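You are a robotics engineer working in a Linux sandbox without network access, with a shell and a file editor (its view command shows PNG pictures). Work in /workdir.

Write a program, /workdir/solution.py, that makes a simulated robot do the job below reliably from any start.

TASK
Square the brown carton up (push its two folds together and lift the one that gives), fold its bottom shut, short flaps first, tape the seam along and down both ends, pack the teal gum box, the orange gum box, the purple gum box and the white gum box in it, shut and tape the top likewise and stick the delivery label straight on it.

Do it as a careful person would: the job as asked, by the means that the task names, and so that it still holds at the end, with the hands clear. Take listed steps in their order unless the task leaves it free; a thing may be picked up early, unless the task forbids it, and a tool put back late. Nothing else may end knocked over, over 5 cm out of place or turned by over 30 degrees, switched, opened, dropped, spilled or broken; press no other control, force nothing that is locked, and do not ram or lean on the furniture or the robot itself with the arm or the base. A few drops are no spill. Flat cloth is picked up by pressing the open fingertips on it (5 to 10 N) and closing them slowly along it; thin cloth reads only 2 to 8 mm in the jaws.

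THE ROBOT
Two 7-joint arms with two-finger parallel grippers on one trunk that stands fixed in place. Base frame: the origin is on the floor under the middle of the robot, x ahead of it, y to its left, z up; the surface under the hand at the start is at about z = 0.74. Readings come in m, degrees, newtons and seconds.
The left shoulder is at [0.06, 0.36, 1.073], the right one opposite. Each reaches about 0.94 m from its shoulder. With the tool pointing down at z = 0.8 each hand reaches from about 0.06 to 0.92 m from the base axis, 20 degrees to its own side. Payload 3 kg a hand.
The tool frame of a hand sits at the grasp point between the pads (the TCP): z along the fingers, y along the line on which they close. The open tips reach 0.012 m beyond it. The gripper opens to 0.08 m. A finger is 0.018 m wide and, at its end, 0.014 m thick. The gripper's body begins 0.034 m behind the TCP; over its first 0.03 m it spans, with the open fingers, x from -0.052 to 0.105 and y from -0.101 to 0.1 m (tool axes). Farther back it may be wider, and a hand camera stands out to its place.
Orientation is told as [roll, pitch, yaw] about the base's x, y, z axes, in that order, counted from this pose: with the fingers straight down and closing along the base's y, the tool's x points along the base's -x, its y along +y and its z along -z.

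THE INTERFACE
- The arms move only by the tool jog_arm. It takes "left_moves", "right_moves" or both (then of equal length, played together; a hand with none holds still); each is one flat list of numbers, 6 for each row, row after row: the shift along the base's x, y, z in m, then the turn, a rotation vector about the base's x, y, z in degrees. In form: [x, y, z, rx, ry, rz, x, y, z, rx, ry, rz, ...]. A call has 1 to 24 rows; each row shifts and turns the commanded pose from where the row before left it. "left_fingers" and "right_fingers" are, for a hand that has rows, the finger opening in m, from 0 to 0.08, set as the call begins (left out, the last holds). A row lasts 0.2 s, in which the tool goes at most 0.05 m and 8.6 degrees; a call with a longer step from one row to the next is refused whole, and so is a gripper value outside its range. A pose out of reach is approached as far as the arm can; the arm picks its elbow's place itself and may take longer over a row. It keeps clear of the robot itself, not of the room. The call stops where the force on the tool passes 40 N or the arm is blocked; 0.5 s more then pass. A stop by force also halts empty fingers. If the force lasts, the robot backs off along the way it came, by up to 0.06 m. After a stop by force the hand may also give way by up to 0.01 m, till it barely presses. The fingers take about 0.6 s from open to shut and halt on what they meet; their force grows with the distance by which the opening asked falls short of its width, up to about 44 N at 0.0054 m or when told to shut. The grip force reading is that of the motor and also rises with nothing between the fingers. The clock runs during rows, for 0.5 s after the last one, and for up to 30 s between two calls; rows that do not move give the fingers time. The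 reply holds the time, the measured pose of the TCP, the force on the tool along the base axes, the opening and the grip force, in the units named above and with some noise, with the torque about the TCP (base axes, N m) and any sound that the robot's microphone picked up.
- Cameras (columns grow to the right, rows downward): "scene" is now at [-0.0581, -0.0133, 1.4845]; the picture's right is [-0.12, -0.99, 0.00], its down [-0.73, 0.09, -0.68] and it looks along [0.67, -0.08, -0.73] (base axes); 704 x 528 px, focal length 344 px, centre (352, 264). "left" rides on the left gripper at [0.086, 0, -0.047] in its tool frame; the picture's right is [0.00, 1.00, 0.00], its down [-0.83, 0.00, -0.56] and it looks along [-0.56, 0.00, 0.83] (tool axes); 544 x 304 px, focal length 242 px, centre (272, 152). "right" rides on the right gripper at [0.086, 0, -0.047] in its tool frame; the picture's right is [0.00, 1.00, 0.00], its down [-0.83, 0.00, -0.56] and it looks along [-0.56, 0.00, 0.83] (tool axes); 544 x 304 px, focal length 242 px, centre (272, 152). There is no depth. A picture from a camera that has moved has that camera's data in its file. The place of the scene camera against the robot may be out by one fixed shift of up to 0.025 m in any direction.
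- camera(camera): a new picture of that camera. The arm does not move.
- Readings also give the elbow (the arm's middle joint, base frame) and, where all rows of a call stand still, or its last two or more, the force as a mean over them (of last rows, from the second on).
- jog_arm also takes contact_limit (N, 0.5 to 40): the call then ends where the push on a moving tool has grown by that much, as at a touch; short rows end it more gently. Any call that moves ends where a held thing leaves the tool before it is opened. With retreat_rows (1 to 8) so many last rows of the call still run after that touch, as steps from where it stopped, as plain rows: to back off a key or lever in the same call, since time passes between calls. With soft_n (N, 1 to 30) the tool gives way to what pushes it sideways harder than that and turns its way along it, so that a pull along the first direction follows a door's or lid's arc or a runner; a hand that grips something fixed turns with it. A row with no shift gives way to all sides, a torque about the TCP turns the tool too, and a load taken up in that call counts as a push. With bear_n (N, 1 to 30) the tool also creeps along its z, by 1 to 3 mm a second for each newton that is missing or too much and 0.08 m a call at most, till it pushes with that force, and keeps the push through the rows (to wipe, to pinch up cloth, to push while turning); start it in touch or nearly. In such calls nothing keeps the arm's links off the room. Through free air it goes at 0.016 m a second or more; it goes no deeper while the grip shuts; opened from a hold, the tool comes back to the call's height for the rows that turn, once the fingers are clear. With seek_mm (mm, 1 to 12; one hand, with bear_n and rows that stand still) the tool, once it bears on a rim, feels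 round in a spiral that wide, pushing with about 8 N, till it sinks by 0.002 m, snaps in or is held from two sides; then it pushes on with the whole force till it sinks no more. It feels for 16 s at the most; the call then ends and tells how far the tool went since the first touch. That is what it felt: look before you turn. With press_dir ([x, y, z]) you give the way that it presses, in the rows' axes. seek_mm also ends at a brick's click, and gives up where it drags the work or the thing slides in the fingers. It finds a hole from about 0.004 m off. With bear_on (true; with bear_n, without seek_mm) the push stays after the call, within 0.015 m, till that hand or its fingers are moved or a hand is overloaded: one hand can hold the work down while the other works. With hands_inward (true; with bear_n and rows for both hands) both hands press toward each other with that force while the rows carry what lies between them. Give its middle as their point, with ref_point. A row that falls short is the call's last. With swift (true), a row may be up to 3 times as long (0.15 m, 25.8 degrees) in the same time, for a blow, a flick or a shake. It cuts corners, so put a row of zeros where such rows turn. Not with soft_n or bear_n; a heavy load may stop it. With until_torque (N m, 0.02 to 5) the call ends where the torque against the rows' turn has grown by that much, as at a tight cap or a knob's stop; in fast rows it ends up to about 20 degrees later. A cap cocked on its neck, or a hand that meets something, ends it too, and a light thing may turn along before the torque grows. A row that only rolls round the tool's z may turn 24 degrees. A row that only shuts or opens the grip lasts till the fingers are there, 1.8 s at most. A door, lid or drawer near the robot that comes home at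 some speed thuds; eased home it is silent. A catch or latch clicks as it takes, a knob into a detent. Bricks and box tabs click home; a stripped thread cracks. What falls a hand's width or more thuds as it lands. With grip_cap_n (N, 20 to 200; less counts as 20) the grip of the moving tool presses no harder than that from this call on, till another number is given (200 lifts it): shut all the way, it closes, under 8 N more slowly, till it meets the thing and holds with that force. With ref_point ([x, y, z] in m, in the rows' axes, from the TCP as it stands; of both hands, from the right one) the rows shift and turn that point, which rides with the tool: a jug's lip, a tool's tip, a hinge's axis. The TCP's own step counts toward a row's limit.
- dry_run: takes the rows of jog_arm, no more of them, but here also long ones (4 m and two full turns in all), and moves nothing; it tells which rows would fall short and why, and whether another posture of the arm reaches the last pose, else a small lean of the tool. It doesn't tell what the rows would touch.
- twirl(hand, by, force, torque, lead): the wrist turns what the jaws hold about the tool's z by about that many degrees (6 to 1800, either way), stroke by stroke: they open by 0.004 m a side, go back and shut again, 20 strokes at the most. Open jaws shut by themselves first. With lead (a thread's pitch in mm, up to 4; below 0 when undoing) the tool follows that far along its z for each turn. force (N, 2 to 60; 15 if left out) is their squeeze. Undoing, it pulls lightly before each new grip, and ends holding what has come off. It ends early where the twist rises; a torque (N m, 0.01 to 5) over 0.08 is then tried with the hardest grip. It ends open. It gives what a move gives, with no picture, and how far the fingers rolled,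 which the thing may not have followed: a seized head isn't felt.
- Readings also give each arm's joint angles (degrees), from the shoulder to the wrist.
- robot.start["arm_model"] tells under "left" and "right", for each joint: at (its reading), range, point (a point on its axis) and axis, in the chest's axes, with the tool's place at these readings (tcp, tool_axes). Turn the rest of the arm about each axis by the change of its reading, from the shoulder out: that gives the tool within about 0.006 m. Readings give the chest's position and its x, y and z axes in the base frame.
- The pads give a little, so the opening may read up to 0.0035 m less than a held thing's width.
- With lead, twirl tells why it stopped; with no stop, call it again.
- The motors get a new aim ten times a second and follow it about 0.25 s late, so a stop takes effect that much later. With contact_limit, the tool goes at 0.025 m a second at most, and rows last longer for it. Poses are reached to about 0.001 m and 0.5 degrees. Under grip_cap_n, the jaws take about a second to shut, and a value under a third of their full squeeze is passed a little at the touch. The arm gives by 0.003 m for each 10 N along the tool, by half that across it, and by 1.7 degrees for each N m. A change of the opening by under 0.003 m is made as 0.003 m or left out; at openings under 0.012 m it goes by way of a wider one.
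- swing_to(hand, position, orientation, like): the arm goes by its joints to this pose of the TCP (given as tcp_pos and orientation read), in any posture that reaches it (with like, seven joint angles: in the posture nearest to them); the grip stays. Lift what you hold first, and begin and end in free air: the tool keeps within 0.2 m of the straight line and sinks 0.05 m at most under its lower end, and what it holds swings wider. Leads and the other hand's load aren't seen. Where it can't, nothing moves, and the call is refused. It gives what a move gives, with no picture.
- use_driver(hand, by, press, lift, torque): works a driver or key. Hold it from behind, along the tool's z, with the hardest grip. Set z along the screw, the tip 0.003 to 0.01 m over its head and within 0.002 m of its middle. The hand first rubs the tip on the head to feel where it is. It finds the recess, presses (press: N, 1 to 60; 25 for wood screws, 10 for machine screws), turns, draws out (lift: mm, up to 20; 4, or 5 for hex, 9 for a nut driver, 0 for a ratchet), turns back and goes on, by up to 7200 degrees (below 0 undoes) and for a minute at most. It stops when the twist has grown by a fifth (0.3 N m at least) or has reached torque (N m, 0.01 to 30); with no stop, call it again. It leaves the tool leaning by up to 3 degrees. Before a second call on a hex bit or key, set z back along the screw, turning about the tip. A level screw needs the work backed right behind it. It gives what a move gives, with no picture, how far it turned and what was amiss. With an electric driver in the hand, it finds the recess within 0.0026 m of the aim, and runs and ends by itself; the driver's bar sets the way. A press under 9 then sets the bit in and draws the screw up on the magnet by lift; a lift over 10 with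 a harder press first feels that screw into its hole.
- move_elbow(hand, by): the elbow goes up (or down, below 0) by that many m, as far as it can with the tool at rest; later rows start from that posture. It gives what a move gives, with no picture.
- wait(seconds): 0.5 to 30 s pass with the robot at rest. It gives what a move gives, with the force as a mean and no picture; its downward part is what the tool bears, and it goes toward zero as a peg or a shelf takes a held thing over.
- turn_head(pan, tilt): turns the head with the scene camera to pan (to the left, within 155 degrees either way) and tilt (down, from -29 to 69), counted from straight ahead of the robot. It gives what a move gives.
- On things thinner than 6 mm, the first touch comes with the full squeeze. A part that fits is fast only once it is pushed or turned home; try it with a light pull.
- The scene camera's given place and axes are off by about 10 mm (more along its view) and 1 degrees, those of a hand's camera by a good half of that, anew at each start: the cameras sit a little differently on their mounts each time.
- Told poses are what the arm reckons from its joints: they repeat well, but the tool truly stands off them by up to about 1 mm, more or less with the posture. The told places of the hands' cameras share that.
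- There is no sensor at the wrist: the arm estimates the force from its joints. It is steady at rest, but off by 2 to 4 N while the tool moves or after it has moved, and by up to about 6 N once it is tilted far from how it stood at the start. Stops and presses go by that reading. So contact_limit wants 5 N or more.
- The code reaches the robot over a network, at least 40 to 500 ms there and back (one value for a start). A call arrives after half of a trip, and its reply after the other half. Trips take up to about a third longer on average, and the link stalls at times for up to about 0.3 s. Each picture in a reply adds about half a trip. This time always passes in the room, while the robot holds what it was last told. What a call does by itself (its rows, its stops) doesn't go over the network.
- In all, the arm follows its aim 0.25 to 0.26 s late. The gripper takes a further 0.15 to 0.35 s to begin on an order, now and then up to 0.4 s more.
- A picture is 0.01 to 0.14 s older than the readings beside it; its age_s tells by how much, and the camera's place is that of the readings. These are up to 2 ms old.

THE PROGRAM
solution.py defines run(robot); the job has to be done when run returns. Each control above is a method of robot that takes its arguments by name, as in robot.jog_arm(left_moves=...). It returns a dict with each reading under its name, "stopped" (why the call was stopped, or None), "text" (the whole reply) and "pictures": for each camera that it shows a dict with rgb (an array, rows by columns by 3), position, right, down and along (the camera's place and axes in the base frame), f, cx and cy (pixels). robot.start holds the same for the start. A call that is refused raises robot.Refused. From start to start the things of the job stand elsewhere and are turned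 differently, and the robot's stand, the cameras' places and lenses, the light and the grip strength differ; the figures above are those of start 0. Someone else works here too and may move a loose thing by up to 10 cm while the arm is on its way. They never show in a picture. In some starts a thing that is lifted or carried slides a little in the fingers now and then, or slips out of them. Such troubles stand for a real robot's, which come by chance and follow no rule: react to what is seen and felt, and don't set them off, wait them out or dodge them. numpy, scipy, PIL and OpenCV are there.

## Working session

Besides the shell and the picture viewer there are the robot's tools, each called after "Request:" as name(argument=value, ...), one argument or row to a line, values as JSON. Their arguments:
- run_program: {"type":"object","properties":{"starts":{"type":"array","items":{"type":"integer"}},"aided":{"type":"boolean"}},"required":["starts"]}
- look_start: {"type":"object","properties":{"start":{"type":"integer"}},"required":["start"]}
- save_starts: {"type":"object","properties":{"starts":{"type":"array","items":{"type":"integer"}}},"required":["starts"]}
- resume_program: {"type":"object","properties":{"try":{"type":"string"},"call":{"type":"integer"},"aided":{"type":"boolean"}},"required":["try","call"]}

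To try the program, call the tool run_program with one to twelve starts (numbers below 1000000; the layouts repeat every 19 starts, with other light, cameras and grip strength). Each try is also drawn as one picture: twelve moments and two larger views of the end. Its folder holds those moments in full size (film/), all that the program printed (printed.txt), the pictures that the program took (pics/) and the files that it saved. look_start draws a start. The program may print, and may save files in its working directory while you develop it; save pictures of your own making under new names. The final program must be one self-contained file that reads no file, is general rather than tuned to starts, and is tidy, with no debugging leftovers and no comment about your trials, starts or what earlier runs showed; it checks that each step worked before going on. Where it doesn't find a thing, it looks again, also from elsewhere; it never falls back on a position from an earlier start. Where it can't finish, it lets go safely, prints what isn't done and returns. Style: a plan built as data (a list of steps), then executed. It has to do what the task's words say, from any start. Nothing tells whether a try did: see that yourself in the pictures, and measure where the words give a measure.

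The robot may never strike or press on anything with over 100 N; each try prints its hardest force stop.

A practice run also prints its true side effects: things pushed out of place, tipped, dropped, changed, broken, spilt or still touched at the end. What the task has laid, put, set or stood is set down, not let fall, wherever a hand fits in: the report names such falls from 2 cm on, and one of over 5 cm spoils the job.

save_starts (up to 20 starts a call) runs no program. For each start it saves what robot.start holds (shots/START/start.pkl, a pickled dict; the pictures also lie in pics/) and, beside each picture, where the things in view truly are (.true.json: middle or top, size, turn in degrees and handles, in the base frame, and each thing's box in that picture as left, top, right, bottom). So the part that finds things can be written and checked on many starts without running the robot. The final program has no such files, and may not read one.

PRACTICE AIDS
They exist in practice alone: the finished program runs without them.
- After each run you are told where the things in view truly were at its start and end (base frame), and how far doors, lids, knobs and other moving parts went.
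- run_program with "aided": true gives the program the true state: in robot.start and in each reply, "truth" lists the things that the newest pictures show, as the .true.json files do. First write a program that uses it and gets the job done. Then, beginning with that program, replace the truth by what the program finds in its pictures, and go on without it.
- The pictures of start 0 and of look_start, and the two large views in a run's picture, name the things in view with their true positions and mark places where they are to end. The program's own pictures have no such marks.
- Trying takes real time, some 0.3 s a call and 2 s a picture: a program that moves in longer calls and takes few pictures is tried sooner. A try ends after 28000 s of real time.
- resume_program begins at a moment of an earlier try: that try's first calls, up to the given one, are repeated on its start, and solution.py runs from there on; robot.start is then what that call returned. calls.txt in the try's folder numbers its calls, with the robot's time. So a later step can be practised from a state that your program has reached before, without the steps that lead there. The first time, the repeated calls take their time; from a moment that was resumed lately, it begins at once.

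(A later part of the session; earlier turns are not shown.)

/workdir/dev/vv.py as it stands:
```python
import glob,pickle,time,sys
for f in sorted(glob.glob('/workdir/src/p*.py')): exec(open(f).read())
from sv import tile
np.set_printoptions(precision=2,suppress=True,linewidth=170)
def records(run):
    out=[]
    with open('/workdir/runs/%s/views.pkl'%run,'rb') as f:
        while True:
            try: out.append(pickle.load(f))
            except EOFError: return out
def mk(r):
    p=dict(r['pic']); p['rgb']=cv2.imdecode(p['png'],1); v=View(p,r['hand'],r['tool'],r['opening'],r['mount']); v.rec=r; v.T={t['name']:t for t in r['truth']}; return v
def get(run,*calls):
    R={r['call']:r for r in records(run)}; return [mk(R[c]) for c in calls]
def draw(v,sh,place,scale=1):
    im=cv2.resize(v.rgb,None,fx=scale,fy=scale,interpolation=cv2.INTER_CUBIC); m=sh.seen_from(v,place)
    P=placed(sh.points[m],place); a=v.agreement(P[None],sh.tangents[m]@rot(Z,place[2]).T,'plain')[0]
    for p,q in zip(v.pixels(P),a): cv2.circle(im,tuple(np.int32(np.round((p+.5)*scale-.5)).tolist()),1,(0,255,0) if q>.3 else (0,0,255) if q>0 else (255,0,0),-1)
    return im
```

```bash
cd /workdir/dev; ./S 050 130 | head -150
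```

```text
19:33:03
## 050_start19
20|48 TROUBLE the grip is not as wide as it should be
27|63    moved teal gum box [-94.  -8.   0.] -> [0.472,0.016,0.758] -94.0 0
34|75    seek teal gum box [471,16,-3] err [-0.8 -0.2  0.5] tilt 0 SCAN 
34|75 TROUBLE the teal gum box was not where it should be
275|602   stop: stopped in row 6 (left hand): the force on the tool changed by as much as was asked; the c
280|613    moved teal gum box [  28. -594.    7.] -> [0.489,-0.004,0.765] 95.0 0
292|637   stop: stopped in row 6 (left hand): the force on the tool changed by as much as was asked; the c
297|646    moved orange gum box [ 108. -486.    7.] -> [0.569,0.002,0.765] -85.0 0
432|942    moved teal gum box [ -7. -99.   0.] -> [0.482,-0.102,0.765] 95.0 0
432|942    moved orange gum box [ -7. -98.   0.] -> [0.562,-0.095,0.765] -85.0 0
483|1035 END cpu 33
## 050_start20
201|437    moved red tape gun [ 1. -4.  0.] -> [0.653,-0.376,0.769] -22.0 0
250|540   stop: stopped in row 13 (left hand): the force on the tool changed by as much as was asked; the 
250|540 TROUBLE the fingers met something on the way down
254|548    moved teal gum box [54. 19.  0.] -> [0.514,0.408,0.758] 2.0 0
264|563    seek teal gum box [513,409,93] err [-0.6  1.2  0.6] tilt 0 SCAN 
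264|563 TROUBLE the teal gum box was not where it should be
279|588    moved teal gum box [-55. -18.   0.] -> [0.459,0.39,0.758] 0.0 0
291|610   stop: stopped in row 7 (left hand): the force on the tool changed by as much as was asked; the c
296|620    moved teal gum box [  30. -392.    7.] -> [0.489,-0.002,0.765] -86.0 0
308|643   stop: stopped in row 7 (left hand): the force on the tool changed by as much as was asked; the c
313|652    moved orange gum box [ 111. -487.    7.] -> [0.571,0.003,0.765] -85.0 0
449|942    moved teal gum box [-11. -98.   0.] -> [0.48,-0.1,0.765] -86.0 0
449|942    moved orange gum box [-11. -97.   0.] -> [0.562,-0.094,0.765] -85.0 0
500|1034 END cpu 34
## 050_start23
37|80   stop: stopped in row 7 (left hand): the force on the tool changed by as much as was asked; the c
70|138    moved purple gum box [-80.   0.   4.] -> [0.709,0.27,0.762] -2.0 90
72|141    seek purple gum box [709,269,-92] err [ 0.3 -0.7  0.5] tilt 90 SCAN (0.07,0.036,0.045)
80|160    moved purple gum box [-48.   1.   0.] -> [0.661,0.271,0.762] 166.0 90
82|162    seek purple gum box [661,271,-91] err [-0.  -0.4 13.1] tilt 90 SCAN (0.07,0.036,0.045)
90|181    moved purple gum box [-49.   2.   0.] -> [0.612,0.273,0.762] -169.0 90
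92|183    seek purple gum box [612,272,90] err [  0.3  -1.3 -11.1] tilt 90 SCAN (0.07,0.036,0.045)
100|204    moved purple gum box [48.  0.  0.] -> [0.66,0.273,0.762] -170.0 90
102|207    seek purple gum box [660,273,-90] err [-0.2 -0.3 -9.8] tilt 90 SCAN (0.07,0.036,0.045)
110|225    moved purple gum box [-47.   0.   0.] -> [0.613,0.273,0.762] 174.0 90
112|228    seek purple gum box [612,272,-89] err [-0.6 -0.6  7.2] tilt 90 SCAN (0.07,0.036,0.045)
121|250    moved purple gum box [47.  1.  0.] -> [0.66,0.274,0.762] -178.0 90
123|252    seek purple gum box [660,274,-89] err [-0.1 -0.3 -0.6] tilt 90 SCAN (0.07,0.036,0.045)
131|271    moved purple gum box [-48.  -1.   0.] -> [0.612,0.273,0.762] -164.0 90
133|274    seek purple gum box [612,272,-88] err [ -0.1  -0.7 -13.9] tilt 90 SCAN (0.07,0.036,0.045)
141|294    moved purple gum box [48.  1.  0.] -> [0.66,0.274,0.762] 119.0 90
143|297    seek purple gum box [660,274,-87] err [ -0.2  -0.5 -25.7] tilt 90 SCAN (0.07,0.036,0.045)
151|315    moved purple gum box [-47.  -2.   0.] -> [0.613,0.272,0.762] -178.0 90
153|318    seek purple gum box [613,271,-86] err [-0.1 -0.7  2. ] tilt 90 SCAN (0.07,0.036,0.045)
162|338    moved purple gum box [-47.  -3.   0.] -> [0.566,0.269,0.762] -173.0 90
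164|341    seek purple gum box [566,268,-86] err [ 0.1 -0.7 -2.7] tilt 90 SCAN (0.07,0.036,0.045)
172|359    moved purple gum box [47.  3.  0.] -> [0.613,0.272,0.762] -178.0 90
174|362    seek purple gum box [613,272,-85] err [-0.4 -0.2  2.7] tilt 90 SCAN (0.07,0.036,0.045)
182|382    moved purple gum box [46.  4.  0.] -> [0.659,0.276,0.762] 179.0 90
184|385    seek purple gum box [658,275,-85] err [-0.6 -1.2  6.5] tilt 90 SCAN (0.07,0.036,0.045)
192|404    moved purple gum box [-49.  -5.   0.] -> [0.61,0.271,0.762] -176.0 90
194|406    seek purple gum box [611,270,-84] err [ 0.8 -1.2  1.8] tilt 90 SCAN (0.07,0.036,0.045)
202|425    moved purple gum box [-46.  -6.   0.] -> [0.564,0.265,0.762] -174.0 90
204|428    seek purple gum box [564,265,-84] err [0.1 0.3 0.5] tilt 90 SCAN (0.07,0.036,0.045)
212|446    moved purple gum box [46.  6.  0.] -> [0.61,0.271,0.762] 6.0 90
214|449    seek purple gum box [610,270,-83] err [ 0.1 -0.9  1.1] tilt 90 SCAN (0.07,0.036,0.045)
222|469    moved purple gum box [47.  5.  0.] -> [0.657,0.276,0.762] -111.0 90
224|472    seek purple gum box [657,275,-81] err [ 0.2 -0.5 29.5] tilt 90 SCAN (0.07,0.036,0.045)
232|490    moved purple gum box [-48.  -7.   0.] -> [0.609,0.269,0.762] -172.0 90
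234|493    seek purple gum box [609,269,-81] err [0.5 0.  1. ] tilt 90 SCAN (0.07,0.036,0.045)
242|511    moved purple gum box [46.  7.  0.] -> [0.655,0.276,0.762] -79.0 90
244|514    seek purple gum box [655,276,-80] err [ 0.3 -0.  -0.9] tilt 90 SCAN (0.07,0.036,0.045)
252|532    moved purple gum box [-46.  -9.   0.] -> [0.609,0.267,0.762] -162.0 90
254|535    seek purple gum box [609,267,-79] err [-0.1 -0.5 -7.4] tilt 90 SCAN (0.07,0.036,0.045)
262|554    moved purple gum box [46.  9.  0.] -> [0.655,0.276,0.762] -169.0 90
264|556    seek purple gum box [655,276,-79] err [0.5 0.1 0.5] tilt 90 SCAN (0.07,0.036,0.045)
272|574    moved purple gum box [-46.  -9.   0.] -> [0.609,0.267,0.762] -167.0 90
274|577    seek purple gum box [609,267,-78] err [ 0.2 -0.3 -0.9] tilt 90 SCAN (0.07,0.036,0.045)
282|596    moved purple gum box [46.  9.  0.] -> [0.655,0.276,0.762] -168.0 90
284|598    seek purple gum box [655,276,-77] err [-0.1 -0.1  0.5] tilt 90 SCAN (0.07,0.036,0.045)
292|617    moved purple gum box [-46. -10.   0.] -> [0.609,0.266,0.762] 47.0 90
294|620    seek purple gum box [609,265,-77] err [  0.3  -0.7 -33.7] tilt 90 SCAN (0.07,0.036,0.045)
302|638    moved purple gum box [45. 10.  0.] -> [0.654,0.276,0.762] -163.0 90
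304|641    seek purple gum box [654,276,-76] err [ 0.2 -0.2 -3.1] tilt 90 SCAN (0.07,0.036,0.045)
312|659    moved purple gum box [-46. -11.   0.] -> [0.608,0.265,0.762] 1.0 90
314|662    seek purple gum box [608,264,-75] err [-0.1 -0.8 13.9] tilt 90 SCAN (0.07,0.036,0.045)
322|680    moved purple gum box [45. 12.  0.] -> [0.653,0.277,0.762] -108.0 90
324|683    seek purple gum box [653,276,-75] err [-0.1 -0.9 33.4] tilt 90 SCAN (0.07,0.036,0.045)
332|701    moved purple gum box [-46. -13.   0.] -> [0.607,0.264,0.762] -156.0 90
334|704    seek purple gum box [607,264,-74] err [-0.1 -0.1 -7.6] tilt 90 SCAN (0.07,0.036,0.045)
342|722    moved purple gum box [46. 12.  0.] -> [0.653,0.276,0.762] -114.0 90
344|725    seek purple gum box [653,276,-73] err [ 0.   0.2 40.6] tilt 90 SCAN (0.07,0.036,0.045)
352|743    moved purple gum box [-46. -13.   0.] -> [0.607,0.263,0.762] -84.0 90
354|746    seek purple gum box [607,262,-73] err [ 0.  -0.6 11.1] tilt 90 SCAN (0.07,0.036,0.045)
362|764    moved purple gum box [44. 14.  0.] -> [0.651,0.277,0.762] -175.0 90
364|767    seek purple gum box [651,276,-72] err [ 0.5 -0.5 12.5] tilt 90 SCAN (0.07,0.036,0.045)
372|785    moved purple gum box [-45. -15.   0.] -> [0.606,0.262,0.762] -157.0 90
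374|788    seek purple gum box [606,262,-72] err [ 0.2 -0.  -4.6] tilt 90 SCAN (0.07,0.036,0.045)
382|806    moved purple gum box [45. 16.  0.] -> [0.651,0.278,0.762] 110.0 90
384|809    seek purple gum box [650,277,-71] err [-0.5 -0.6 -0.7] tilt 90 SCAN (0.07,0.036,0.045)
392|827    moved purple gum box [-46. -17.   0.] -> [0.605,0.261,0.762] -167.0 90
394|830    seek purple gum box [605,262,-70] err [0.4 0.6 6.5] tilt 90 SCAN (0.07,0.036,0.045)
402|848    moved purple gum box [45. 17.  0.] -> [0.65,0.278,0.762] 18.0 90
404|851    seek purple gum box [650,278,-70] err [-0.  -0.4  1.5] tilt 90 SCAN (0.07,0.036,0.045)
412|869    moved purple gum box [-44. -15.   0.] -> [0.606,0.263,0.762] -87.0 90
414|872    seek purple gum box [606,262,-70] err [ 0.1 -0.6 17. ] tilt 90 SCAN (0.07,0.036,0.045)
422|890    moved purple gum box [44. 16.  0.] -> [0.65,0.279,0.762] -179.0 90
424|893    seek purple gum box [650,279,-70] err [ 0.1 -0.1 19.3] tilt 90 SCAN (0.07,0.036,0.045)
432|912    moved purple gum box [-44. -17.   0.] -> [0.606,0.262,0.762] -160.0 90
434|914    seek purple gum box [606,262,-69] err [-0.1 -0.2  0.7] tilt 90 SCAN (0.07,0.036,0.045)
443|934    moved purple gum box [43. 17.  0.] -> [0.649,0.279,0.762] 140.0 90
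445|936    seek purple gum box [649,279,-69] err [  0.2  -0.4 -29.2] tilt 90 SCAN (0.07,0.036,0.045)
453|954    moved purple gum box [-44. -16.   0.] -> [0.605,0.263,0.762] -164.0 90
455|957    seek purple gum box [605,262,-69] err [-0.4 -0.7  5.3] tilt 90 SCAN (0.07,0.036,0.045)
463|976    moved purple gum box [43. 17.  0.] -> [0.648,0.28,0.762] 118.0 90
465|979    seek purple gum box [648,280,-69] err [-0.3 -0.3 -6.8] tilt 90 SCAN (0.07,0.036,0.045)
473|997    moved purple gum box [-45. -16.   0.] -> [0.603,0.264,0.762] -167.0 90
475|1000    seek purple gum box [603,263,-69] err [ 0.3 -0.5  8.5] tilt 90 SCAN (0.07,0.036,0.045)
483|1018    moved purple gum box [44. 17.  0.] -> [0.647,0.281,0.762] -159.0 90
485|1020    seek purple gum box [647,281,-68] err [-0.2 -0.4  0.9] tilt 90 SCAN (0.07,0.036,0.045)
493|1039    moved purple gum box [-45. -18.   0.] -> [0.602,0.263,0.762] -164.0 90
495|1042    seek purple gum box [602,263,-68] err [-0.1 -0.3  6.4] tilt 90 SCAN (0.07,0.036,0.045)
503|1060    moved purple gum box [43. 18.  0.] -> [0.645,0.281,0.762] -140.0 90
505|1063    seek purple gum box [645,281,-67] err [ -0.2  -0.1 -17. ] tilt 90 SCAN (0.07,0.036,0.045)
513|1081    moved purple gum box [-44. -18.   0.] -> [0.601,0.263,0.762] -108.0 90
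515|1084    seek purple gum box [601,263,-67] err [ 0.4 -0.2 41.1] tilt 90 SCAN (0.07,0.036,0.045)
515|1084 END cpu 41
## 050_start27
258|608    moved teal gum box [  17. -592.    7.] -> [0.478,-0.004,0.765] -86.0 0
270|634   stop: stopped in row 6 (left hand): the force on the tool changed by as much as was asked; the c
275|644    moved orange gum box [  97. -484.    7.] -> [0.558,0.003,0.765] -86.0 0
413|964    moved teal gum box [   3. -100.    0.] -> [0.481,-0.102,0.765] -86.0 0
413|964    moved orange gum box [   3. -100.    0.] -> [0.561,-0.095,0.765] -86.0 0
466|1067 END cpu 33
## 050_start28
215|497    moved red tape gun [ 3. -1.  0.] -> [0.675,-0.394,0.769] -6.0 0
270|620   stop: stopped in row 7 (left hand): the force on the tool changed by as much as was asked; the c
275|631    moved teal gum box [  33. -594.    7.] -> [0.494,-0.003,0.765] 94.0 0
287|656   stop: stopped in row 6 (left hand): the force on the tool changed by as much as was asked; the c
292|666    moved orange gum box [ 114. -485.    7.] -> [0.573,0.004,0.765] 94.0 0
438|1001   stop: stopped in row 6 (right hand): the force on the tool changed by as much as was asked; the 
442|1007    moved teal gum box [3. 9. 0.] -> [0.498,0.007,0.765] 103.0 0
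442|1007    moved orange gum box [ 1. 20.  0.] -> [0.574,0.025,0.765] 103.0 0
442|1007    moved red tape gun [65. -7.  0.] -> [0.739,-0.401,0.769] -6.0 0
442|1007 TROUBLE the hand felt nothing where the carton should be
459|1041    moved teal gum box [ -3. -11.   0.] -> [0.495,-0.004,0.765] 95.0 6
459|1041    moved orange gum box [ -2. -21.   0.] -> [0.572,0.004,0.765] 95.0 0
512|1162    moved teal gum box [3. 0. 0.] -> [0.498,-0.004,0.765] 95.0 5
512|1162    moved red tape gun [-65.   7.   0.] -> [0.674,-0.394,0.769] -6.0 0
586|1324 TROUBLE stopped in row 5 (right hand): the held thing left the tool
598|1348    moved red tape gun [-31. -17.   0.] -> [0.643,-0.411,0.769] -10.0 0
620|1387    moved red tape gun [30. 18.  0.] -> [0.673,-0.393,0.769] -5.0 0
671|1504    moved red tape gun [ 3. -1.  0.] -> [0.676,-0.394,0.769] -6.0 0
678|1516 END cpu 37
## 050_start29
21|57 TROUBLE stopped in row 13 (left hand): the held thing left the tool
```

```bash
cd /workdir/runs; for s in 30 33 28; do echo "## $s"; awk '/== (8|19) /{p=1} /== 9 /{p=0} p' 050_start$s/log.txt | cut -c1-210 | grep -v "gun in hand" | head -34; done
```

```text
## 30
148|357 == 8 tape the bottom
148|357    sight bottom taped 0.55  bottom shut 0.62 [525.4, 2.4, 5.0] | C[0.524, 0.066, 0.851] y-175.0 t90 bbf=49 bw=93 fbf=49 lbf=89 lw=87 rbf=90 rw=87
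207|492    moved red tape gun [-3.  1.  0.] -> [0.723, -0.505, 0.769] -19.0 0
210|497    sight bottom taped 0.50  bottom shut 0.56 [525.3, 2.7, 5.3] | C[0.524, 0.066, 0.851] y-175.0 t90 bbf=53 bw=93 fbf=53 lbf=90 lw=87 rbf=90 rw=87
247|586   stop: stopped in row 6 (right hand): the force on the tool changed by as much as was asked; the 
251|592    moved red tape gun [ 4. -1.  0.] -> [0.727, -0.506, 0.769] -20.0 0
251|592 TROUBLE the hand felt nothing where the carton should be
254|596    sight bottom taped 0.19  bottom shut 0.13 [532.1, 11.3, -6.2] bottom taped* 0.57  bottom shut* 0.62 [536.5, -69.2, 14.7] | C[0.525, -0.007, 0.851] y-165.0 t90 bbf=53 bw=93 fbf=53 lbf=89 lw=87 rbf=90 
266|622    sight bottom shut 0.56 [529.4, 1.6, 5.0] | C[0.529, 0.065, 0.851] y-175.0 t90 bbf=53 bw=93 fbf=53 lbf=89 lw=87 rbf=90 rw=87
325|756    moved red tape gun [-5.  1.  0.] -> [0.722, -0.505, 0.769] -19.0 0
328|761    sight bottom taped 0.52  bottom shut 0.57 [534.1, -0.7, 4.9] | C[0.534, 0.063, 0.851] y-175.0 t90 bbf=53 bw=93 fbf=53 lbf=90 lw=87 rbf=90 rw=87
392|903    sight bottom taped 0.53  bottom shut 0.58 [535.5, -0.6, 4.2] | C[0.536, 0.063, 0.851] y-176.0 t90 bbf=53 bw=93 fbf=53 lbf=90 lw=87 rbf=90 rw=87
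443|1027   stop: stopped in row 7 (right hand): the force on the tool changed by as much as was asked; the 
450|1038    sight bottom taped 0.54  bottom shut 0.59 [534.9, -0.8, 4.3] | C[0.535, 0.062, 0.851] y-176.0 t90 bbf=53 bw=93 fbf=53 lbf=90 lw=87 rbf=90 rw=87
519|1188    sight bottom taped 0.53  bottom shut 0.59 [534.5, -1.6, 4.5] | C[0.534, 0.061, 0.851] y-176.0 t90 bbf=53 bw=93 fbf=53 lbf=89 lw=87 rbf=90 rw=87
519|1188 END cpu 31
519|1188     teal gum box {'centre': [0.46, 0.489, 0.758], 'yaw': 179.0, 'tilt': 0, 'foot_top_z': [0.74, 0.776]}
519|1188     orange gum box {'centre': [0.461, 0.391, 0.758], 'yaw': -180.0, 'tilt': 0, 'foot_top_z': [0.74, 0.776]}
519|1188     purple gum box {'centre': [0.461, 0.59, 0.758], 'yaw': -180.0, 'tilt': 0, 'foot_top_z': [0.74, 0.776]}
519|1188     white gum box {'centre': [0.461, 0.29, 0.758], 'yaw': 90.0, 'tilt': 0, 'foot_top_z': [0.74, 0.776]}
519|1188     delivery label {'centre': [0.859, 0.079, 0.815], 'yaw': -96.0, 'tilt': 0, 'foot_top_z': [0.815, 0.816]}
519|1188     red tape gun {'centre': [0.723, -0.505, 0.769], 'yaw': -19.0, 'tilt': 0, 'foot_top_z': [0.74, 0.798], 'handles': [[0.629, -0.49, 0.769]]}
519|1188     label feeder {'centre': [0.902, 0.075, 0.777], 'yaw': -96.0, 'tilt': 0, 'foot_top_z': [0.74, 0.815]}
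## 33
147|352 == 8 tape the bottom
147|352    sight bottom taped 0.52  bottom shut 0.60 [525.7, 2.1, 4.3] | C[0.525, 0.066, 0.851] y-175.0 t90 bbf=49 bw=93 fbf=48 lbf=90 lw=87 rbf=90 rw=87
206|490    sight bottom taped 0.48  bottom shut 0.54 [525.3, 2.7, 4.6] | C[0.525, 0.067, 0.851] y-176.0 t90 bbf=53 bw=93 fbf=53 lbf=90 lw=87 rbf=90 rw=87
266|630    sight bottom taped 0.47  bottom shut 0.53 [525.3, 3.3, 4.5] | C[0.525, 0.067, 0.851] y-176.0 t90 bbf=53 bw=93 fbf=53 lbf=90 lw=87 rbf=90 rw=87
325|767    sight bottom taped 0.50  bottom shut 0.56 [525.9, 2.6, 4.2] | C[0.526, 0.066, 0.851] y-176.0 t90 bbf=53 bw=93 fbf=53 lbf=90 lw=87 rbf=90 rw=87
390|913    moved red tape gun [ 4. -1.  0.] -> [0.665, -0.419, 0.769] -4.0 0
393|917    sight bottom taped 0.50  bottom shut 0.56 [529.3, 1.6, 3.6] | C[0.529, 0.066, 0.851] y-176.0 t90 bbf=53 bw=93 fbf=53 lbf=90 lw=87 rbf=90 rw=87
453|1054    sight bottom taped 0.50  bottom shut 0.56 [529.2, 1.4, 3.9] | C[0.529, 0.065, 0.851] y-176.0 t90 bbf=53 bw=93 fbf=53 lbf=90 lw=87 rbf=90 rw=87
512|1192    sight bottom taped 0.50  bottom shut 0.56 [528.1, 0.9, 3.9] | C[0.528, 0.065, 0.851] y-176.0 t90 bbf=53 bw=93 fbf=53 lbf=90 lw=87 rbf=90 rw=87
512|1192 END cpu 28
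512|1192     teal gum box {'centre': [0.46, 0.39, 0.758], 'yaw': 180.0, 'tilt': 0, 'foot_top_z': [0.74, 0.776]}
512|1192     orange gum box {'centre': [0.46, 0.289, 0.758], 'yaw': 0.0, 'tilt': 0, 'foot_top_z': [0.74, 0.776]}
512|1192     purple gum box {'centre': [0.461, 0.589, 0.758], 'yaw': 0.0, 'tilt': 0, 'foot_top_z': [0.74, 0.776]}
512|1192     white gum box {'centre': [0.46, 0.49, 0.758], 'yaw': 0.0, 'tilt': 0, 'foot_top_z': [0.74, 0.776]}
512|1192     delivery label {'centre': [0.791, 0.141, 0.815], 'yaw': -92.0, 'tilt': 0, 'foot_top_z': [0.815, 0.816]}
512|1192     red tape gun {'centre': [0.664, -0.418, 0.769], 'yaw': -4.0, 'tilt': 0, 'foot_top_z': [0.74, 0.798], 'handles': [[0.57, -0.429, 0.769]]}
512|1192     label feeder {'centre': [0.834, 0.14, 0.777], 'yaw': -92.0, 'tilt': 0, 'foot_top_z': [0.74, 0.815]}
## 28
162|375 == 8 tape the bottom
162|375    sight bottom taped 0.53  bottom shut 0.60 [525.3, 0.9, 5.1] | C[0.524, 0.065, 0.851] y-175.0 t90 bbf=49 bw=93 fbf=48 lbf=89 lw=87 rbf=91 rw=87
215|497    moved red tape gun [ 3. -1.  0.] -> [0.675, -0.394, 0.769] -6.0 0
218|501    sight bottom taped 0.53 [525.9, 0.5, 4.9] bottom shut 0.40  | C[0.524, 0.064, 0.851] y-175.0 t90 bbf=90 bw=93 fbf=90 lbf=90 lw=87 rbf=91 rw=87
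354|811 == 19 tape the top
354|811    sight sealed 0.47  top shut 0.58 [530.4, 1.3, 4.5] | C[0.522, 0.065, 0.79] y4.0 t90 bbf=90 btf=50 bw=93 fbf=90 ftf=49 lbf=90 ltf=88 lw=87 rbf=90 rtf=88 rw=87
411|939    sight sealed 0.52 [529.2, 0.6, 4.2] top shut 0.33  | C[0.523, 0.065, 0.79] y4.0 t90 bbf=90 btf=90 bw=93 fbf=90 ftf=90 lbf=90 ltf=90 lw=87 rbf=90 rtf=90 rw=87
438|1001   stop: stopped in row 6 (right hand): the force on the tool changed by as much as was asked; the 
442|1007    moved teal gum box [3. 9. 0.] -> [0.498, 0.007, 0.765] 103.0 0
442|1007    moved orange gum box [ 1. 20.  0.] -> [0.574, 0.025, 0.765] 103.0 0
442|1007    moved red tape gun [65. -7.  0.] -> [0.739, -0.401, 0.769] -6.0 0
442|1007 TROUBLE the hand felt nothing where the carton should be
446|1013    sight sealed 0.50 [533.5, 15.2, 13.2] top shut 0.32  | C[0.515, 0.077, 0.79] y13.0 t90 bbf=90 btf=90 bw=93 fbf=90 ftf=90 lbf=90 ltf=90 lw=87 rbf=90 rtf=90 rw=87
459|1041    moved teal gum box [ -3. -11.   0.] -> [0.495, -0.004, 0.765] 95.0 6
459|1041    moved orange gum box [ -2. -21.   0.] -> [0.572, 0.004, 0.765] 95.0 0
460|1041    sight sealed 0.51 [528.6, -0.5, 5.2] | C[0.521, 0.063, 0.79] y5.0 t90 bbf=90 btf=90 bw=93 fbf=90 ftf=90 lbf=90 ltf=90 lw=87 rbf=90 rtf=90 rw=87
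512|1162    moved teal gum box [3. 0. 0.] -> [0.498, -0.004, 0.765] 95.0 5
512|1162    moved red tape gun [-65.   7.   0.] -> [0.674, -0.394, 0.769] -6.0 0
515|1166    sight sealed 0.51 [533.0, -0.6, 4.9] top shut 0.32  | C[0.523, 0.063, 0.79] y5.0 t90 bbf=90 btf=90 bw=93 fbf=90 ftf=90 lbf=90 ltf=90 lw=87 rbf=90 rtf=90 rw=87
577|1302    sight sealed 0.52 [533.9, -0.9, 5.0] top shut 0.32  | C[0.524, 0.062, 0.79] y5.0 t90 bbf=90 btf=90 bw=93 fbf=90 ftf=90 lbf=90 ltf=90 lw=87 rbf=90 rtf=90 rw=87
586|1324   stop: stopped in row 5 (right hand): the held thing left the tool; the commanded pose is now the
586|1324 TROUBLE stopped in row 5 (right hand): the held thing left the tool; the commanded pose is now the measured one
591|1332    sight sealed 0.51 [530.0, -1.4, 4.8] top shut 0.31  | C[0.524, 0.062, 0.79] y5.0 t90 bbf=90 btf=90 bw=93 fbf=90 ftf=90 lbf=90 ltf=90 lw=87 rbf=90 rtf=90 rw=87
598|1348    moved red tape gun [-31. -17.   0.] -> [0.643, -0.411, 0.769] -10.0 0
599|1348    gun at [597, -420, 350] False 2
615|1380    gun at [627, -406, 355] False 2
618|1383    sight sealed 0.51 [532.2, -1.2, 5.1] | C[0.524, 0.062, 0.79] y5.0 t90 bbf=90 btf=90 bw=93 fbf=90 ftf=90 lbf=90 ltf=90 lw=87 rbf=90 rtf=90 rw=87
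620|1387    moved red tape gun [30. 18.  0.] -> [0.673, -0.393, 0.769] -5.0 0
671|1504    moved red tape gun [ 3. -1.  0.] -> [0.676, -0.394, 0.769] -6.0 0
675|1510    sight sealed 0.51 [530.8, -1.9, 4.8] top shut 0.31  | C[0.524, 0.062, 0.79] y5.0 t90 bbf=90 btf=90 bw=93 fbf=90 ftf=90 lbf=90 ltf=90 lw=87 rbf=90 rtf=90 rw=87
678|1516 END cpu 37
678|1516     teal gum box {'centre': [0.501, -0.004, 0.765], 'yaw': 95.0, 'tilt': 5, 'foot_top_z': [0.744, 0.786]}
678|1516     orange gum box {'centre': [0.576, 0.003, 0.765], 'yaw': 95.0, 'tilt': 0, 'foot_top_z': [0.747, 0.783]}
678|1516     purple gum box {'centre': [0.505, -0.003, 0.801], 'yaw': -85.0, 'tilt': 5, 'foot_top_z': [0.78, 0.822]}
```

```bash
cd /workdir/runs; for s in 33 19; do echo "## $s"; n=$(grep "== 8" 050_start$s/log.txt | cut -d'|' -f1); awk -v n=$n '$1>n && $1<=n+52' 050_start$s/trace.txt | sed -E 's/, /,/g; s/ j6=-?[0-9]+//g; s/ jog//; s/\| l \[[^]]*\] (F[^ ]*) T[^ ]* w[^ ]* g[^ ]*/L\1/' ; done
```

```text
## 33
148 358 LF[2,-1,0] | r [619,-432,1040] F[-1,1,-1] T[0.1,-0.2,0.0] w60.1 g0
150 361 LF[3,-1,-1] | r [619,-431,829] F[0,0,0] T[0.1,-0.1,0.0] w60.1 g0
151 364 LF[4,-2,-1] | r [619,-431,769] F[0,0,0] T[0.1,-0.1,-0.0] w60.1 g0
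152 367 LF[4,-2,-1] | r [619,-432,769] F[-1,0,2] T[0.1,0.2,0.0] w22.0 g24
153 369 LF[4,0,0] | r [499,-432,839] F[1,0,-3] T[0.1,0.3,0.1] w22.0 g23
154 372 LF[1,0,-1] | r [498,-433,838] F[0,-1,-3] T[0.2,0.2,0.1] w22.0 g24
155 373 LF[2,0,0] | r [498,-432,839] F[0,0,-3] T[0.1,0.2,0.0] w22.0 g24
156 377 LF[3,-1,14] | r [498,-433,839] F[0,-1,-3] T[0.2,0.1,0.1] w22.0 g24
157 382 LF[3,0,14] | r [688,-227,1065] F[-2,-2,-7] T[0.4,-0.1,-0.1] w22.0 g24
158 384 LF[0,0,14] | r [706,16,1037] F[0,-3,-6] T[0.3,0.0,0.1] w22.0 g24
159 386 LF[0,0,14] | r [690,14,1037] F[-1,-3,-6] T[0.3,0.0,-0.0] w22.0 g24
160 388 LF[0,-1,14] | r [686,14,1038] F[0,-2,-5] T[0.2,0.0,0.1] w22.0 g24
161 390 LF[0,-1,14] | r [683,14,1038] F[1,-2,-5] T[0.2,-0.4,-0.2] w22.0 g24
162 391 LF[0,0,14] | r [682,14,1038] F[2,-2,-6] T[0.4,-0.6,-0.2] w22.0 g24
163 396 LF[2,-1,14] | r [663,13,1103] F[-1,-4,-7] T[0.4,0.0,0.1] w22.0 g25
164 397 LF[2,-1,14] | r [663,13,1103] F[0,-4,-7] T[0.4,0.0,0.1] w22.0 g24
165 399 LF[2,-1,14] | r [663,13,1100] F[0,-3,-6] T[0.3,-0.0,0.2] w22.0 g24
166 400 LF[2,-1,14] | r [663,13,1097] F[0,-3,-5] T[0.2,-0.0,0.2] w22.0 g24
167 402 LF[2,-1,14] | r [662,12,1095] F[0,-3,-7] T[0.4,0.0,0.2] w22.0 g24
168 404 LF[2,-1,13] | r [663,12,1094] F[0,-4,0] T[0.5,0.3,0.2] w22.0 g24
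169 405 LF[2,-1,13] | r [663,12,1093] F[0,-4,1] T[0.5,0.3,0.2] w22.0 g24
170 406 LF[2,0,14] | r [664,13,1093] F[0,-4,3] T[0.5,0.4,0.2] w22.0 g24
171 409 LF[2,0,14] | r [631,10,1093] F[2,-2,5] T[0.5,-0.2,-0.1] w22.0 g24
172 412 LF[2,0,0] | r [631,10,1093] F[2,-3,4] T[0.5,-0.0,0.0] w22.0 g23
173 416 LF[2,0,-1] | r [507,2,1098] F[0,-2,4] T[0.6,-0.0,0.0] w22.0 g24
174 419 LF[1,2,0] | r [508,1,1100] F[3,-6,9] T[0.4,-0.5,0.1] w23.4 g24
175 422 LF[3,-1,2] | r [507,1,1099] F[-1,-2,9] T[0.3,0.2,0.0] w22.0 g24
176 423 LF[0,0,15] | r [506,2,1099] F[-1,-2,8] T[0.3,0.1,0.1] w22.0 g24
177 425 LF[-1,0,18] | r [506,2,1099] F[-1,-3,9] T[0.3,0.1,0.1] w22.0 g24
178 426 LF[-2,0,20] | r [506,2,1099] F[-1,-2,8] T[0.3,0.1,0.0] w22.0 g24
179 429 LF[-1,0,20] | r [450,-2,1095] F[-3,-4,0] T[0.4,0.5,0.1] w22.0 g24
180 432 LF[-2,0,22] | r [418,-5,1089] F[0,-3,-7] T[0.5,0.0,0.2] w22.0 g24
181 438 LF[-1,-1,21] | r [298,-14,1044] F[-1,-1,-6] T[0.4,0.1,0.0] w22.0 g24
182 439 LF[-1,-1,21] | r [298,-14,1044] F[-1,-2,-6] T[0.4,0.1,0.1] w22.0 g24
183 443 LF[0,-1,-2] | r [298,-14,1044] F[-2,-2,-6] T[0.4,0.2,-0.0] w22.0 g24
184 445 LF[0,0,7] | r [298,-14,1044] F[-2,-2,-6] T[0.4,0.2,0.0] w22.0 g24
185 448 LF[1,0,10] | r [298,-14,1044] F[-2,-2,-6] T[0.3,0.1,-0.0] w22.0 g24
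186 449 LF[-1,0,13] | r [298,-14,1044] F[-2,-2,-6] T[0.4,0.2,-0.0] w22.0 g24
187 451 LF[-2,1,21] | r [298,-14,1044] F[-2,-2,-6] T[0.4,0.2,0.0] w22.0 g24
188 452 LF[-2,2,26] | r [298,-14,1044] F[-2,-2,-6] T[0.4,0.2,0.0] w22.0 g24
189 454 LF[-3,2,26] | r [300,-14,1036] F[-2,-2,-5] T[0.3,0.1,-0.0] w22.0 g25
190 456 LF[-3,2,26] | r [304,-15,1036] F[-2,-2,-5] T[0.3,0.2,-0.0] w22.0 g24
191 458 LF[-1,2,24] | r [306,-14,1036] F[-4,-3,-4] T[0.3,0.6,-0.0] w22.0 g24
192 461 LF[-2,1,25] | r [311,-14,995] F[-4,-3,-5] T[0.4,0.6,0.1] w22.7 g24
193 464 LF[-1,1,25] | r [347,-10,1022] F[-9,-3,-3] T[0.4,0.6,-0.0] w22.7 g24
194 466 LF[-2,2,26] | r [321,-13,1018] F[1,-3,-6] T[0.5,0.1,0.1] w22.7 g24
195 468 LF[2,0,-2] | r [354,-136,1064] F[-1,-3,-6] T[0.4,0.1,0.0] w22.0 g24
196 470 LF[3,1,-2] | r [542,-237,1080] F[-1,-1,-7] T[0.5,0.1,0.0] w22.0 g24
197 475 LF[2,1,-1] | r [498,-432,840] F[0,-1,-3] T[0.1,0.2,0.1] w22.0 g24
198 477 LF[1,0,-1] | r [618,-433,798] F[0,-1,-5] T[0.1,0.2,0.0] w22.0 g25
199 479 LF[1,0,-2] | r [618,-432,770] F[2,-1,0] T[0.0,-0.3,0.2] w22.0 g24
## 19
168 371 LF[0,0,1] | r [614,-548,1040] F[0,0,0] T[0.1,-0.0,-0.0] w60.1 g0
170 374 LF[0,0,1] | r [613,-548,828] F[-2,0,2] T[0.1,-0.0,-0.1] w60.1 g0
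171 377 LF[0,0,1] | r [613,-549,769] F[-1,-1,2] T[0.2,-0.1,-0.1] w60.1 g0
172 379 LF[0,0,1] | r [613,-549,769] F[-1,-1,2] T[0.2,-0.0,-0.1] w21.8 g38
173 381 LF[-1,0,1] | r [493,-547,839] F[1,0,-4] T[0.0,0.4,0.0] w21.8 g38
174 383 LF[0,2,0] | r [493,-547,839] F[-1,-1,-3] T[0.1,0.3,-0.1] w21.8 g38
175 385 LF[0,1,2] | r [493,-546,839] F[-1,-1,-4] T[0.1,0.3,-0.0] w21.8 g38
176 388 LF[0,0,18] | r [493,-546,839] F[0,-1,-4] T[0.1,0.3,-0.0] w21.8 g38
177 393 LF[-1,0,18] | r [690,-224,1065] F[-2,-4,0] T[-0.2,0.2,-0.6] w21.8 g38
178 396 LF[0,0,18] | r [702,19,1037] F[-1,-3,0] T[-0.2,0.2,-0.4] w21.8 g38
179 399 LF[-1,0,18] | r [687,18,1037] F[0,-4,0] T[-0.1,0.2,-0.3] w21.8 g38
180 400 LF[-1,0,18] | r [683,17,1037] F[1,-3,0] T[0.0,0.2,-0.2] w21.8 g38
181 401 LF[-1,0,18] | r [680,17,1037] F[4,-3,-1] T[0.1,-0.2,-0.2] w21.8 g37
182 403 LF[-1,0,18] | r [679,16,1038] F[4,-3,-1] T[0.2,-0.3,-0.3] w21.8 g38
183 404 LF[-2,0,18] | r [678,16,1038] F[4,-3,-1] T[0.1,-0.3,-0.3] w21.8 g38
184 408 LF[-1,0,18] | r [659,16,1103] F[0,-4,0] T[0.1,0.3,-0.3] w21.8 g38
185 410 LF[-1,0,18] | r [659,16,1103] F[0,-4,0] T[0.1,0.3,-0.3] w21.8 g39
186 411 LF[-1,0,18] | r [659,16,1100] F[-1,-4,0] T[0.0,0.2,-0.3] w21.8 g38
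187 413 LF[-1,0,17] | r [658,16,1098] F[-1,-4,6] T[-0.1,0.3,-0.3] w21.8 g38
188 414 LF[-1,0,17] | r [659,16,1098] F[0,-4,10] T[-0.1,0.4,-0.3] w21.8 g38
189 416 LF[-1,0,17] | r [626,13,1098] F[1,-4,8] T[-0.1,0.5,-0.2] w21.8 g38
190 419 LF[0,0,0] | r [626,13,1098] F[0,-3,9] T[-0.2,0.6,-0.4] w21.8 g38
191 422 LF[0,0,1] | r [503,1,1104] F[2,-3,9] T[0.2,0.2,-0.2] w21.8 g38
192 426 LF[0,2,2] | r [503,1,1104] F[0,-3,10] T[0.0,0.2,-0.3] w21.8 g38
193 428 LF[1,1,3] | r [503,1,1104] F[0,-3,10] T[-0.1,0.2,-0.3] w21.8 g38
194 430 LF[-2,1,14] | r [502,1,1104] F[0,-4,9] T[-0.1,0.2,-0.3] w21.8 g38
195 431 LF[-4,2,21] | r [502,1,1104] F[0,-3,9] T[-0.1,0.2,-0.3] w21.8 g38
196 433 LF[-4,1,21] | r [448,-5,1103] F[2,-3,8] T[-0.0,0.3,-0.1] w21.8 g38
197 436 LF[-4,1,21] | r [414,-7,1095] F[-1,-3,0] T[-0.0,0.3,-0.3] w21.8 g38
198 442 LF[-3,1,20] | r [295,-19,1050] F[0,-3,0] T[-0.2,0.4,-0.2] w21.8 g39
199 443 LF[-3,1,20] | r [295,-19,1050] F[0,-3,0] T[-0.2,0.4,-0.2] w21.8 g38
200 447 LF[0,1,2] | r [295,-19,1050] F[-1,-3,-1] T[-0.1,0.4,-0.4] w21.8 g38
201 449 LF[-1,1,2] | r [295,-19,1050] F[-1,-3,-1] T[-0.1,0.4,-0.4] w21.8 g38
202 450 LF[0,1,3] | r [295,-19,1050] F[-1,-3,-1] T[-0.1,0.4,-0.4] w21.8 g38
203 452 LF[-2,1,15] | r [295,-19,1050] F[-1,-3,-1] T[-0.1,0.4,-0.4] w21.8 g38
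204 453 LF[-3,2,18] | r [295,-19,1050] F[-1,-3,-1] T[-0.1,0.4,-0.5] w21.8 g38
205 455 LF[-3,2,20] | r [295,-19,1050] F[-1,-3,-1] T[-0.1,0.4,-0.4] w21.8 g38
206 456 LF[-4,2,20] | r [297,-18,1043] F[-2,-4,1] T[-0.3,0.4,-0.5] w21.8 g38
207 457 LF[-2,2,20] | r [300,-19,1043] F[-4,-4,0] T[-0.1,0.7,-0.4] w21.8 g38
208 459 LF[-1,1,19] | r [302,-18,1042] F[-4,-4,0] T[-0.3,0.9,-0.5] w21.8 g38
209 462 LF[-1,1,19] | r [306,-18,1002] F[-7,-3,2] T[-0.4,1.2,-0.5] w22.1 g38
210 464 LF[-2,1,19] | r [343,-14,1027] F[-5,-3,-2] T[-0.1,0.8,-0.6] w22.1 g38
211 466 LF[-3,1,19] | r [316,-17,1024] F[0,-2,-1] T[-0.1,0.4,-0.4] w22.1 g38
212 468 LF[0,2,0] | r [351,-139,1063] F[0,-3,-1] T[-0.1,0.4,-0.3] w21.8 g38
213 470 LF[1,0,0] | r [544,-237,1080] F[-1,-4,-1] T[0.0,0.2,-0.4] w21.8 g38
214 474 LF[0,0,0] | r [494,-546,839] F[0,0,-3] T[0.0,0.5,0.0] w21.8 g38
215 476 LF[0,1,0] | r [614,-548,799] F[-2,-1,-3] T[0.1,0.1,-0.0] w21.8 g38
216 478 LF[0,1,0] | r [614,-547,769] F[1,-1,-3] T[0.0,0.4,0.0] w21.8 g38
217 480 LF[0,1,0] | r [614,-547,769] F[1,0,1] T[-0.0,0.1,-0.1] w59.9 g0
218 482 LF[0,0,0] | r [614,-547,1040] F[0,0,-1] T[0.0,0.0,-0.1] w59.9 g0
219 485 LF[0,0,-1] | r [614,-547,1040] F[0,0,0] T[0.0,0.0,-0.0] w59.9 g0
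```

```bash
cd /workdir/runs; for d in 050_* 045_* 043_*; do n=$(grep "== 8" $d/log.txt | cut -d'|' -f1); [ -n "$n" ] && echo $d $(awk -v n=$n '$1>n+4 && $1<=n+6' $d/trace.txt | tail -1| sed -E 's/.*(w[0-9.]+ g[0-9]+) j6.*/\1/') $(grep -c "sight bottom taped" $d/log.txt) $(grep -c "sight sealed" $d/log.txt); done; ls 050_start33 050_start33/pics | head -40
```

```text
050_start19 w21.8 g38 2 6
050_start20 w21.8 g41 2 6
050_start27 w21.8 g35 2 6
050_start28 w22.0 g25 2 9
050_start29 w21.8 g35 3 6
050_start30 w22.0 g22 7 0
050_start31 w21.8 g28 2 6
050_start32 w21.9 g34 2 6
050_start33 w22.0 g23 7 0
045_start0 w21.8 g44 7 0
045_start15 w22.0 g39 2 6
045_start2 w21.8 g37 2 6
045_start5 w22.1 g29 3 7
045_start6 w22.0 g35 3 6
045_start7 w21.9 g28 6 7
045_start9 w22.0 g37 7 0
043_start3 w60.1 g0 2 7
050_start33:
calls.txt
film
film.png
log.txt
pics
printed.txt
solution.py
state_0.pkl
state_1.pkl
state_2.pkl
state_3.pkl
state_4.pkl
state_5.pkl
state_6.pkl
state_7.pkl
state_8.pkl
trace.txt
views.pkl

050_start33/pics:
000_left.json
000_left.png
000_right.json
000_right.png
000_scene.json
000_scene.png
003_left.json
003_left.png
005_right.json
005_right.png
007_left.json
007_left.png
008_right.json
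008_right.png
011_left.json
011_left.png
012_right.json
012_right.png
014_left.json
```

```bash
cd /workdir/dev; cat sv.py | head -30; cat > q3.py <<'EOF'
exec(open('vv.py').read())
run=sys.argv[1]; tags=eval(sys.argv[2])
for r in records(run):
    if r['tag'] in tags: print(r['call'],r['hand'][0],end='; ')
EOF
python3 q3.py 050_start33 '[8]'; echo; python3 q3.py 050_start28 '[19]'; echo; diff <(sed -n '/^def lay_tape/,/^def tape_seam/p' ../src_v1/p5_steps.py) <(sed -n '/^def lay_tape/,/^def tape_seam/p' ../src/p5_steps.py)
```

```text
import pickle,glob,numpy as np,cv2
def load(s):
    f=sorted(glob.glob('/workdir/runs/*_start%d/survey.pkl'%s))[-1]; D,M=pickle.load(open(f,'rb')); T={}
    for n,(P,pose,tr) in D.items():
        for t in tr or []: T.setdefault(t['name'],t)
    return D,T
def tile(ims,cols,scale=1,name='m'):
    h=max(i.shape[0] for i in ims); w=max(i.shape[1] for i in ims); rows=-(-len(ims)//cols); M=np.zeros((rows*h,cols*w,3),np.uint8)
    for k,i in enumerate(ims):
        if i.ndim==2: i=np.dstack([i]*3)
        M[k//cols*h:k//cols*h+i.shape[0],k%cols*w:k%cols*w+i.shape[1]]=i
    cv2.imwrite('/workdir/v/%s.png'%name,cv2.resize(M[...,::-1],None,fx=scale,fy=scale,interpolation=cv2.INTER_AREA if scale<1 else cv2.INTER_CUBIC))
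149 r; 203 r; 205 l; 206 r; 208 r; 263 r; 265 l; 266 r; 268 r; 321 r; 324 l; 325 r; 327 r; 390 r; 392 l; 393 r; 395 r; 449 r; 452 l; 453 r; 455 r; 509 r; 511 l; 512 r; 
356 r; 408 r; 410 l; 411 r; 413 l; 414 r; 416 r; 442 r; 445 l; 446 r; 448 l; 449 r; 459 l; 460 r; 462 r; 512 r; 514 l; 515 r; 517 l; 518 r; 520 r; 573 r; 576 l; 577 r; 579 l; 580 r; 582 r; 590 l; 591 r; 593 l; 594 r; 598 l; 599 r; 602 r; 614 l; 615 r; 617 l; 618 r; 620 r; 671 r; 674 l; 675 r; 677 l; 678 r; 
9,10c9
<         return at(top - along * s + Z * z, frame(across, rot(across, -tilt) @ Z),
<                   *((GUN_ROLLER - GUN_GRIP) * (-1, 1, -1)))
---
>         return at(top - along * s + Z * z, frame(across, rot(across, -tilt) @ Z), *ROLLER)
19c18,19
<     far_hold = at(top + along * 0.045 + across * 0.048, lean(across, 30), x=-0.009)
---
>     side_hold = at(top + along * 0.045 + across * 0.048, lean(across, 30), x=-0.009)
>     far_hold = at(top + along * 0.075, down(job.carton[2]))
24,28c24,27
<     rig.fly({'right': shifted(gun(-0.04, 0.12, -4), -across * 0.26)})
<     rig.fly({'right': gun(-0.135, 0.1, -4)})
<     rig.move({'right': gun(-0.128, -0.048, -4)}, 0.015)
<     wall = rig.feel('right', lambda s: gun(s, -0.048, -4), -0.12, -0.09, lambda: -twist(), 0.8, 140)
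<     run_gun([(wall, -0.003, -4), (wall - 0.002, 0.018, -4), (wall + 0.016, 0.018, -4)])
---
>     rig.fly({'right': shifted(gun(-0.1, -0.02, -4), -across * 0.24)}, tip=ROLLER)
>     rig.move({'right': [shifted(gun(-0.135, -0.048, -4), -across * 0.12), gun(-0.135, -0.048, -4)]}, 0.03)
>     wall = rig.feel('right', lambda s: gun(s, -0.048, -4), -0.12, -0.09, lambda: -twist(), 0.6, 140) + 0.0015
>     run_gun([(wall + 0.002, -0.048, -4), (wall + 0.005, -0.003, -4), (wall - 0.002, 0.018, -4), (wall + 0.016, 0.018, -4)])
34,35c33,34
<     rig.fly({'left': raised(far_hold, 0.05)}, 0.06)
<     rig.press('left', far_hold, -0.008, 0.02, 18, 0.008)
---
>     rig.fly({'left': raised(side_hold, 0.05)}, 0.06)
>     rig.press('left', side_hold, -0.008, 0.02, 18, 0.008)
39,42c38,42
<     end = -rig.feel('right', lambda s: gun(-s, z - 0.02, 47), -wall - 0.22, -wall - 0.189, twist, 0.62, 85)
<     run_gun([(end, z - 0.06, 47)])
<     run_gun([(end, z - 0.06, 40)])
<     run_gun([(end + 0.0034, z - 0.06, 32)])
---
>     rig.move({'left': [raised(side_hold, 0.04), raised(far_hold, 0.04)]})
>     rig.press('left', far_hold, -0.006, 0.02, 20, 0.008)
>     end = -rig.feel('right', lambda s: gun(-s, z - 0.02, 47), -wall - 0.22, -wall - 0.189, twist, 0.42, 100) - 0.002
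>     run_gun([(end, z - 0.02, 47), (end - 0.003, z - 0.03, 47), (end - 0.003, z - 0.06, 47)])
>     run_gun([(end, z - 0.06, 40), (end + 0.0034, z - 0.06, 32)])
44,45c44,45
<     rig.move({'left': raised(far_hold, 0.08), 'right': gun(end + 0.03, 0.06, 30)})
<     rig.fly({'left': HOME['left'], 'right': shifted(gun(0.02, 0.1, 10), -across * 0.26)})
---
>     rig.move({'left': raised(far_hold, 0.08), 'right': shifted(gun(end + 0.03, -0.02, 25), -across * 0.125)})
>     rig.fly({'left': HOME['left'], 'right': shifted(gun(0.0, -0.01, 10), -across * 0.24)})
```

```bash
cd /workdir/runs; ls 050_start33/film 050_start30/film; grep -n "" 050_start33/calls.txt | sed -n '153,158p' | cut -c1-200; ls 050_start33/pics | wc -l; grep "gun in hand" 050_*/log.txt | head
```

```text
050_start30/film:
00_0s.png
01_62s.png
02_107s.png
03_138s.png
04_199s.png
05_289s.png
06_407s.png
07_557s.png
08_766s.png
09_895s.png
10_1051s.png
11_1189s.png

050_start33/film:
00_0s.png
01_62s.png
02_106s.png
03_152s.png
04_216s.png
05_307s.png
06_384s.png
07_534s.png
08_736s.png
09_908s.png
10_1066s.png
11_1193s.png
153:153 369.3 s jog_arm
154:154 371.6 s jog_arm
155:155 373.0 s jog_arm
156:156 377.0 s jog_arm
157:157 381.7 s jog_arm
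158:158 384.5 s jog_arm
114
```

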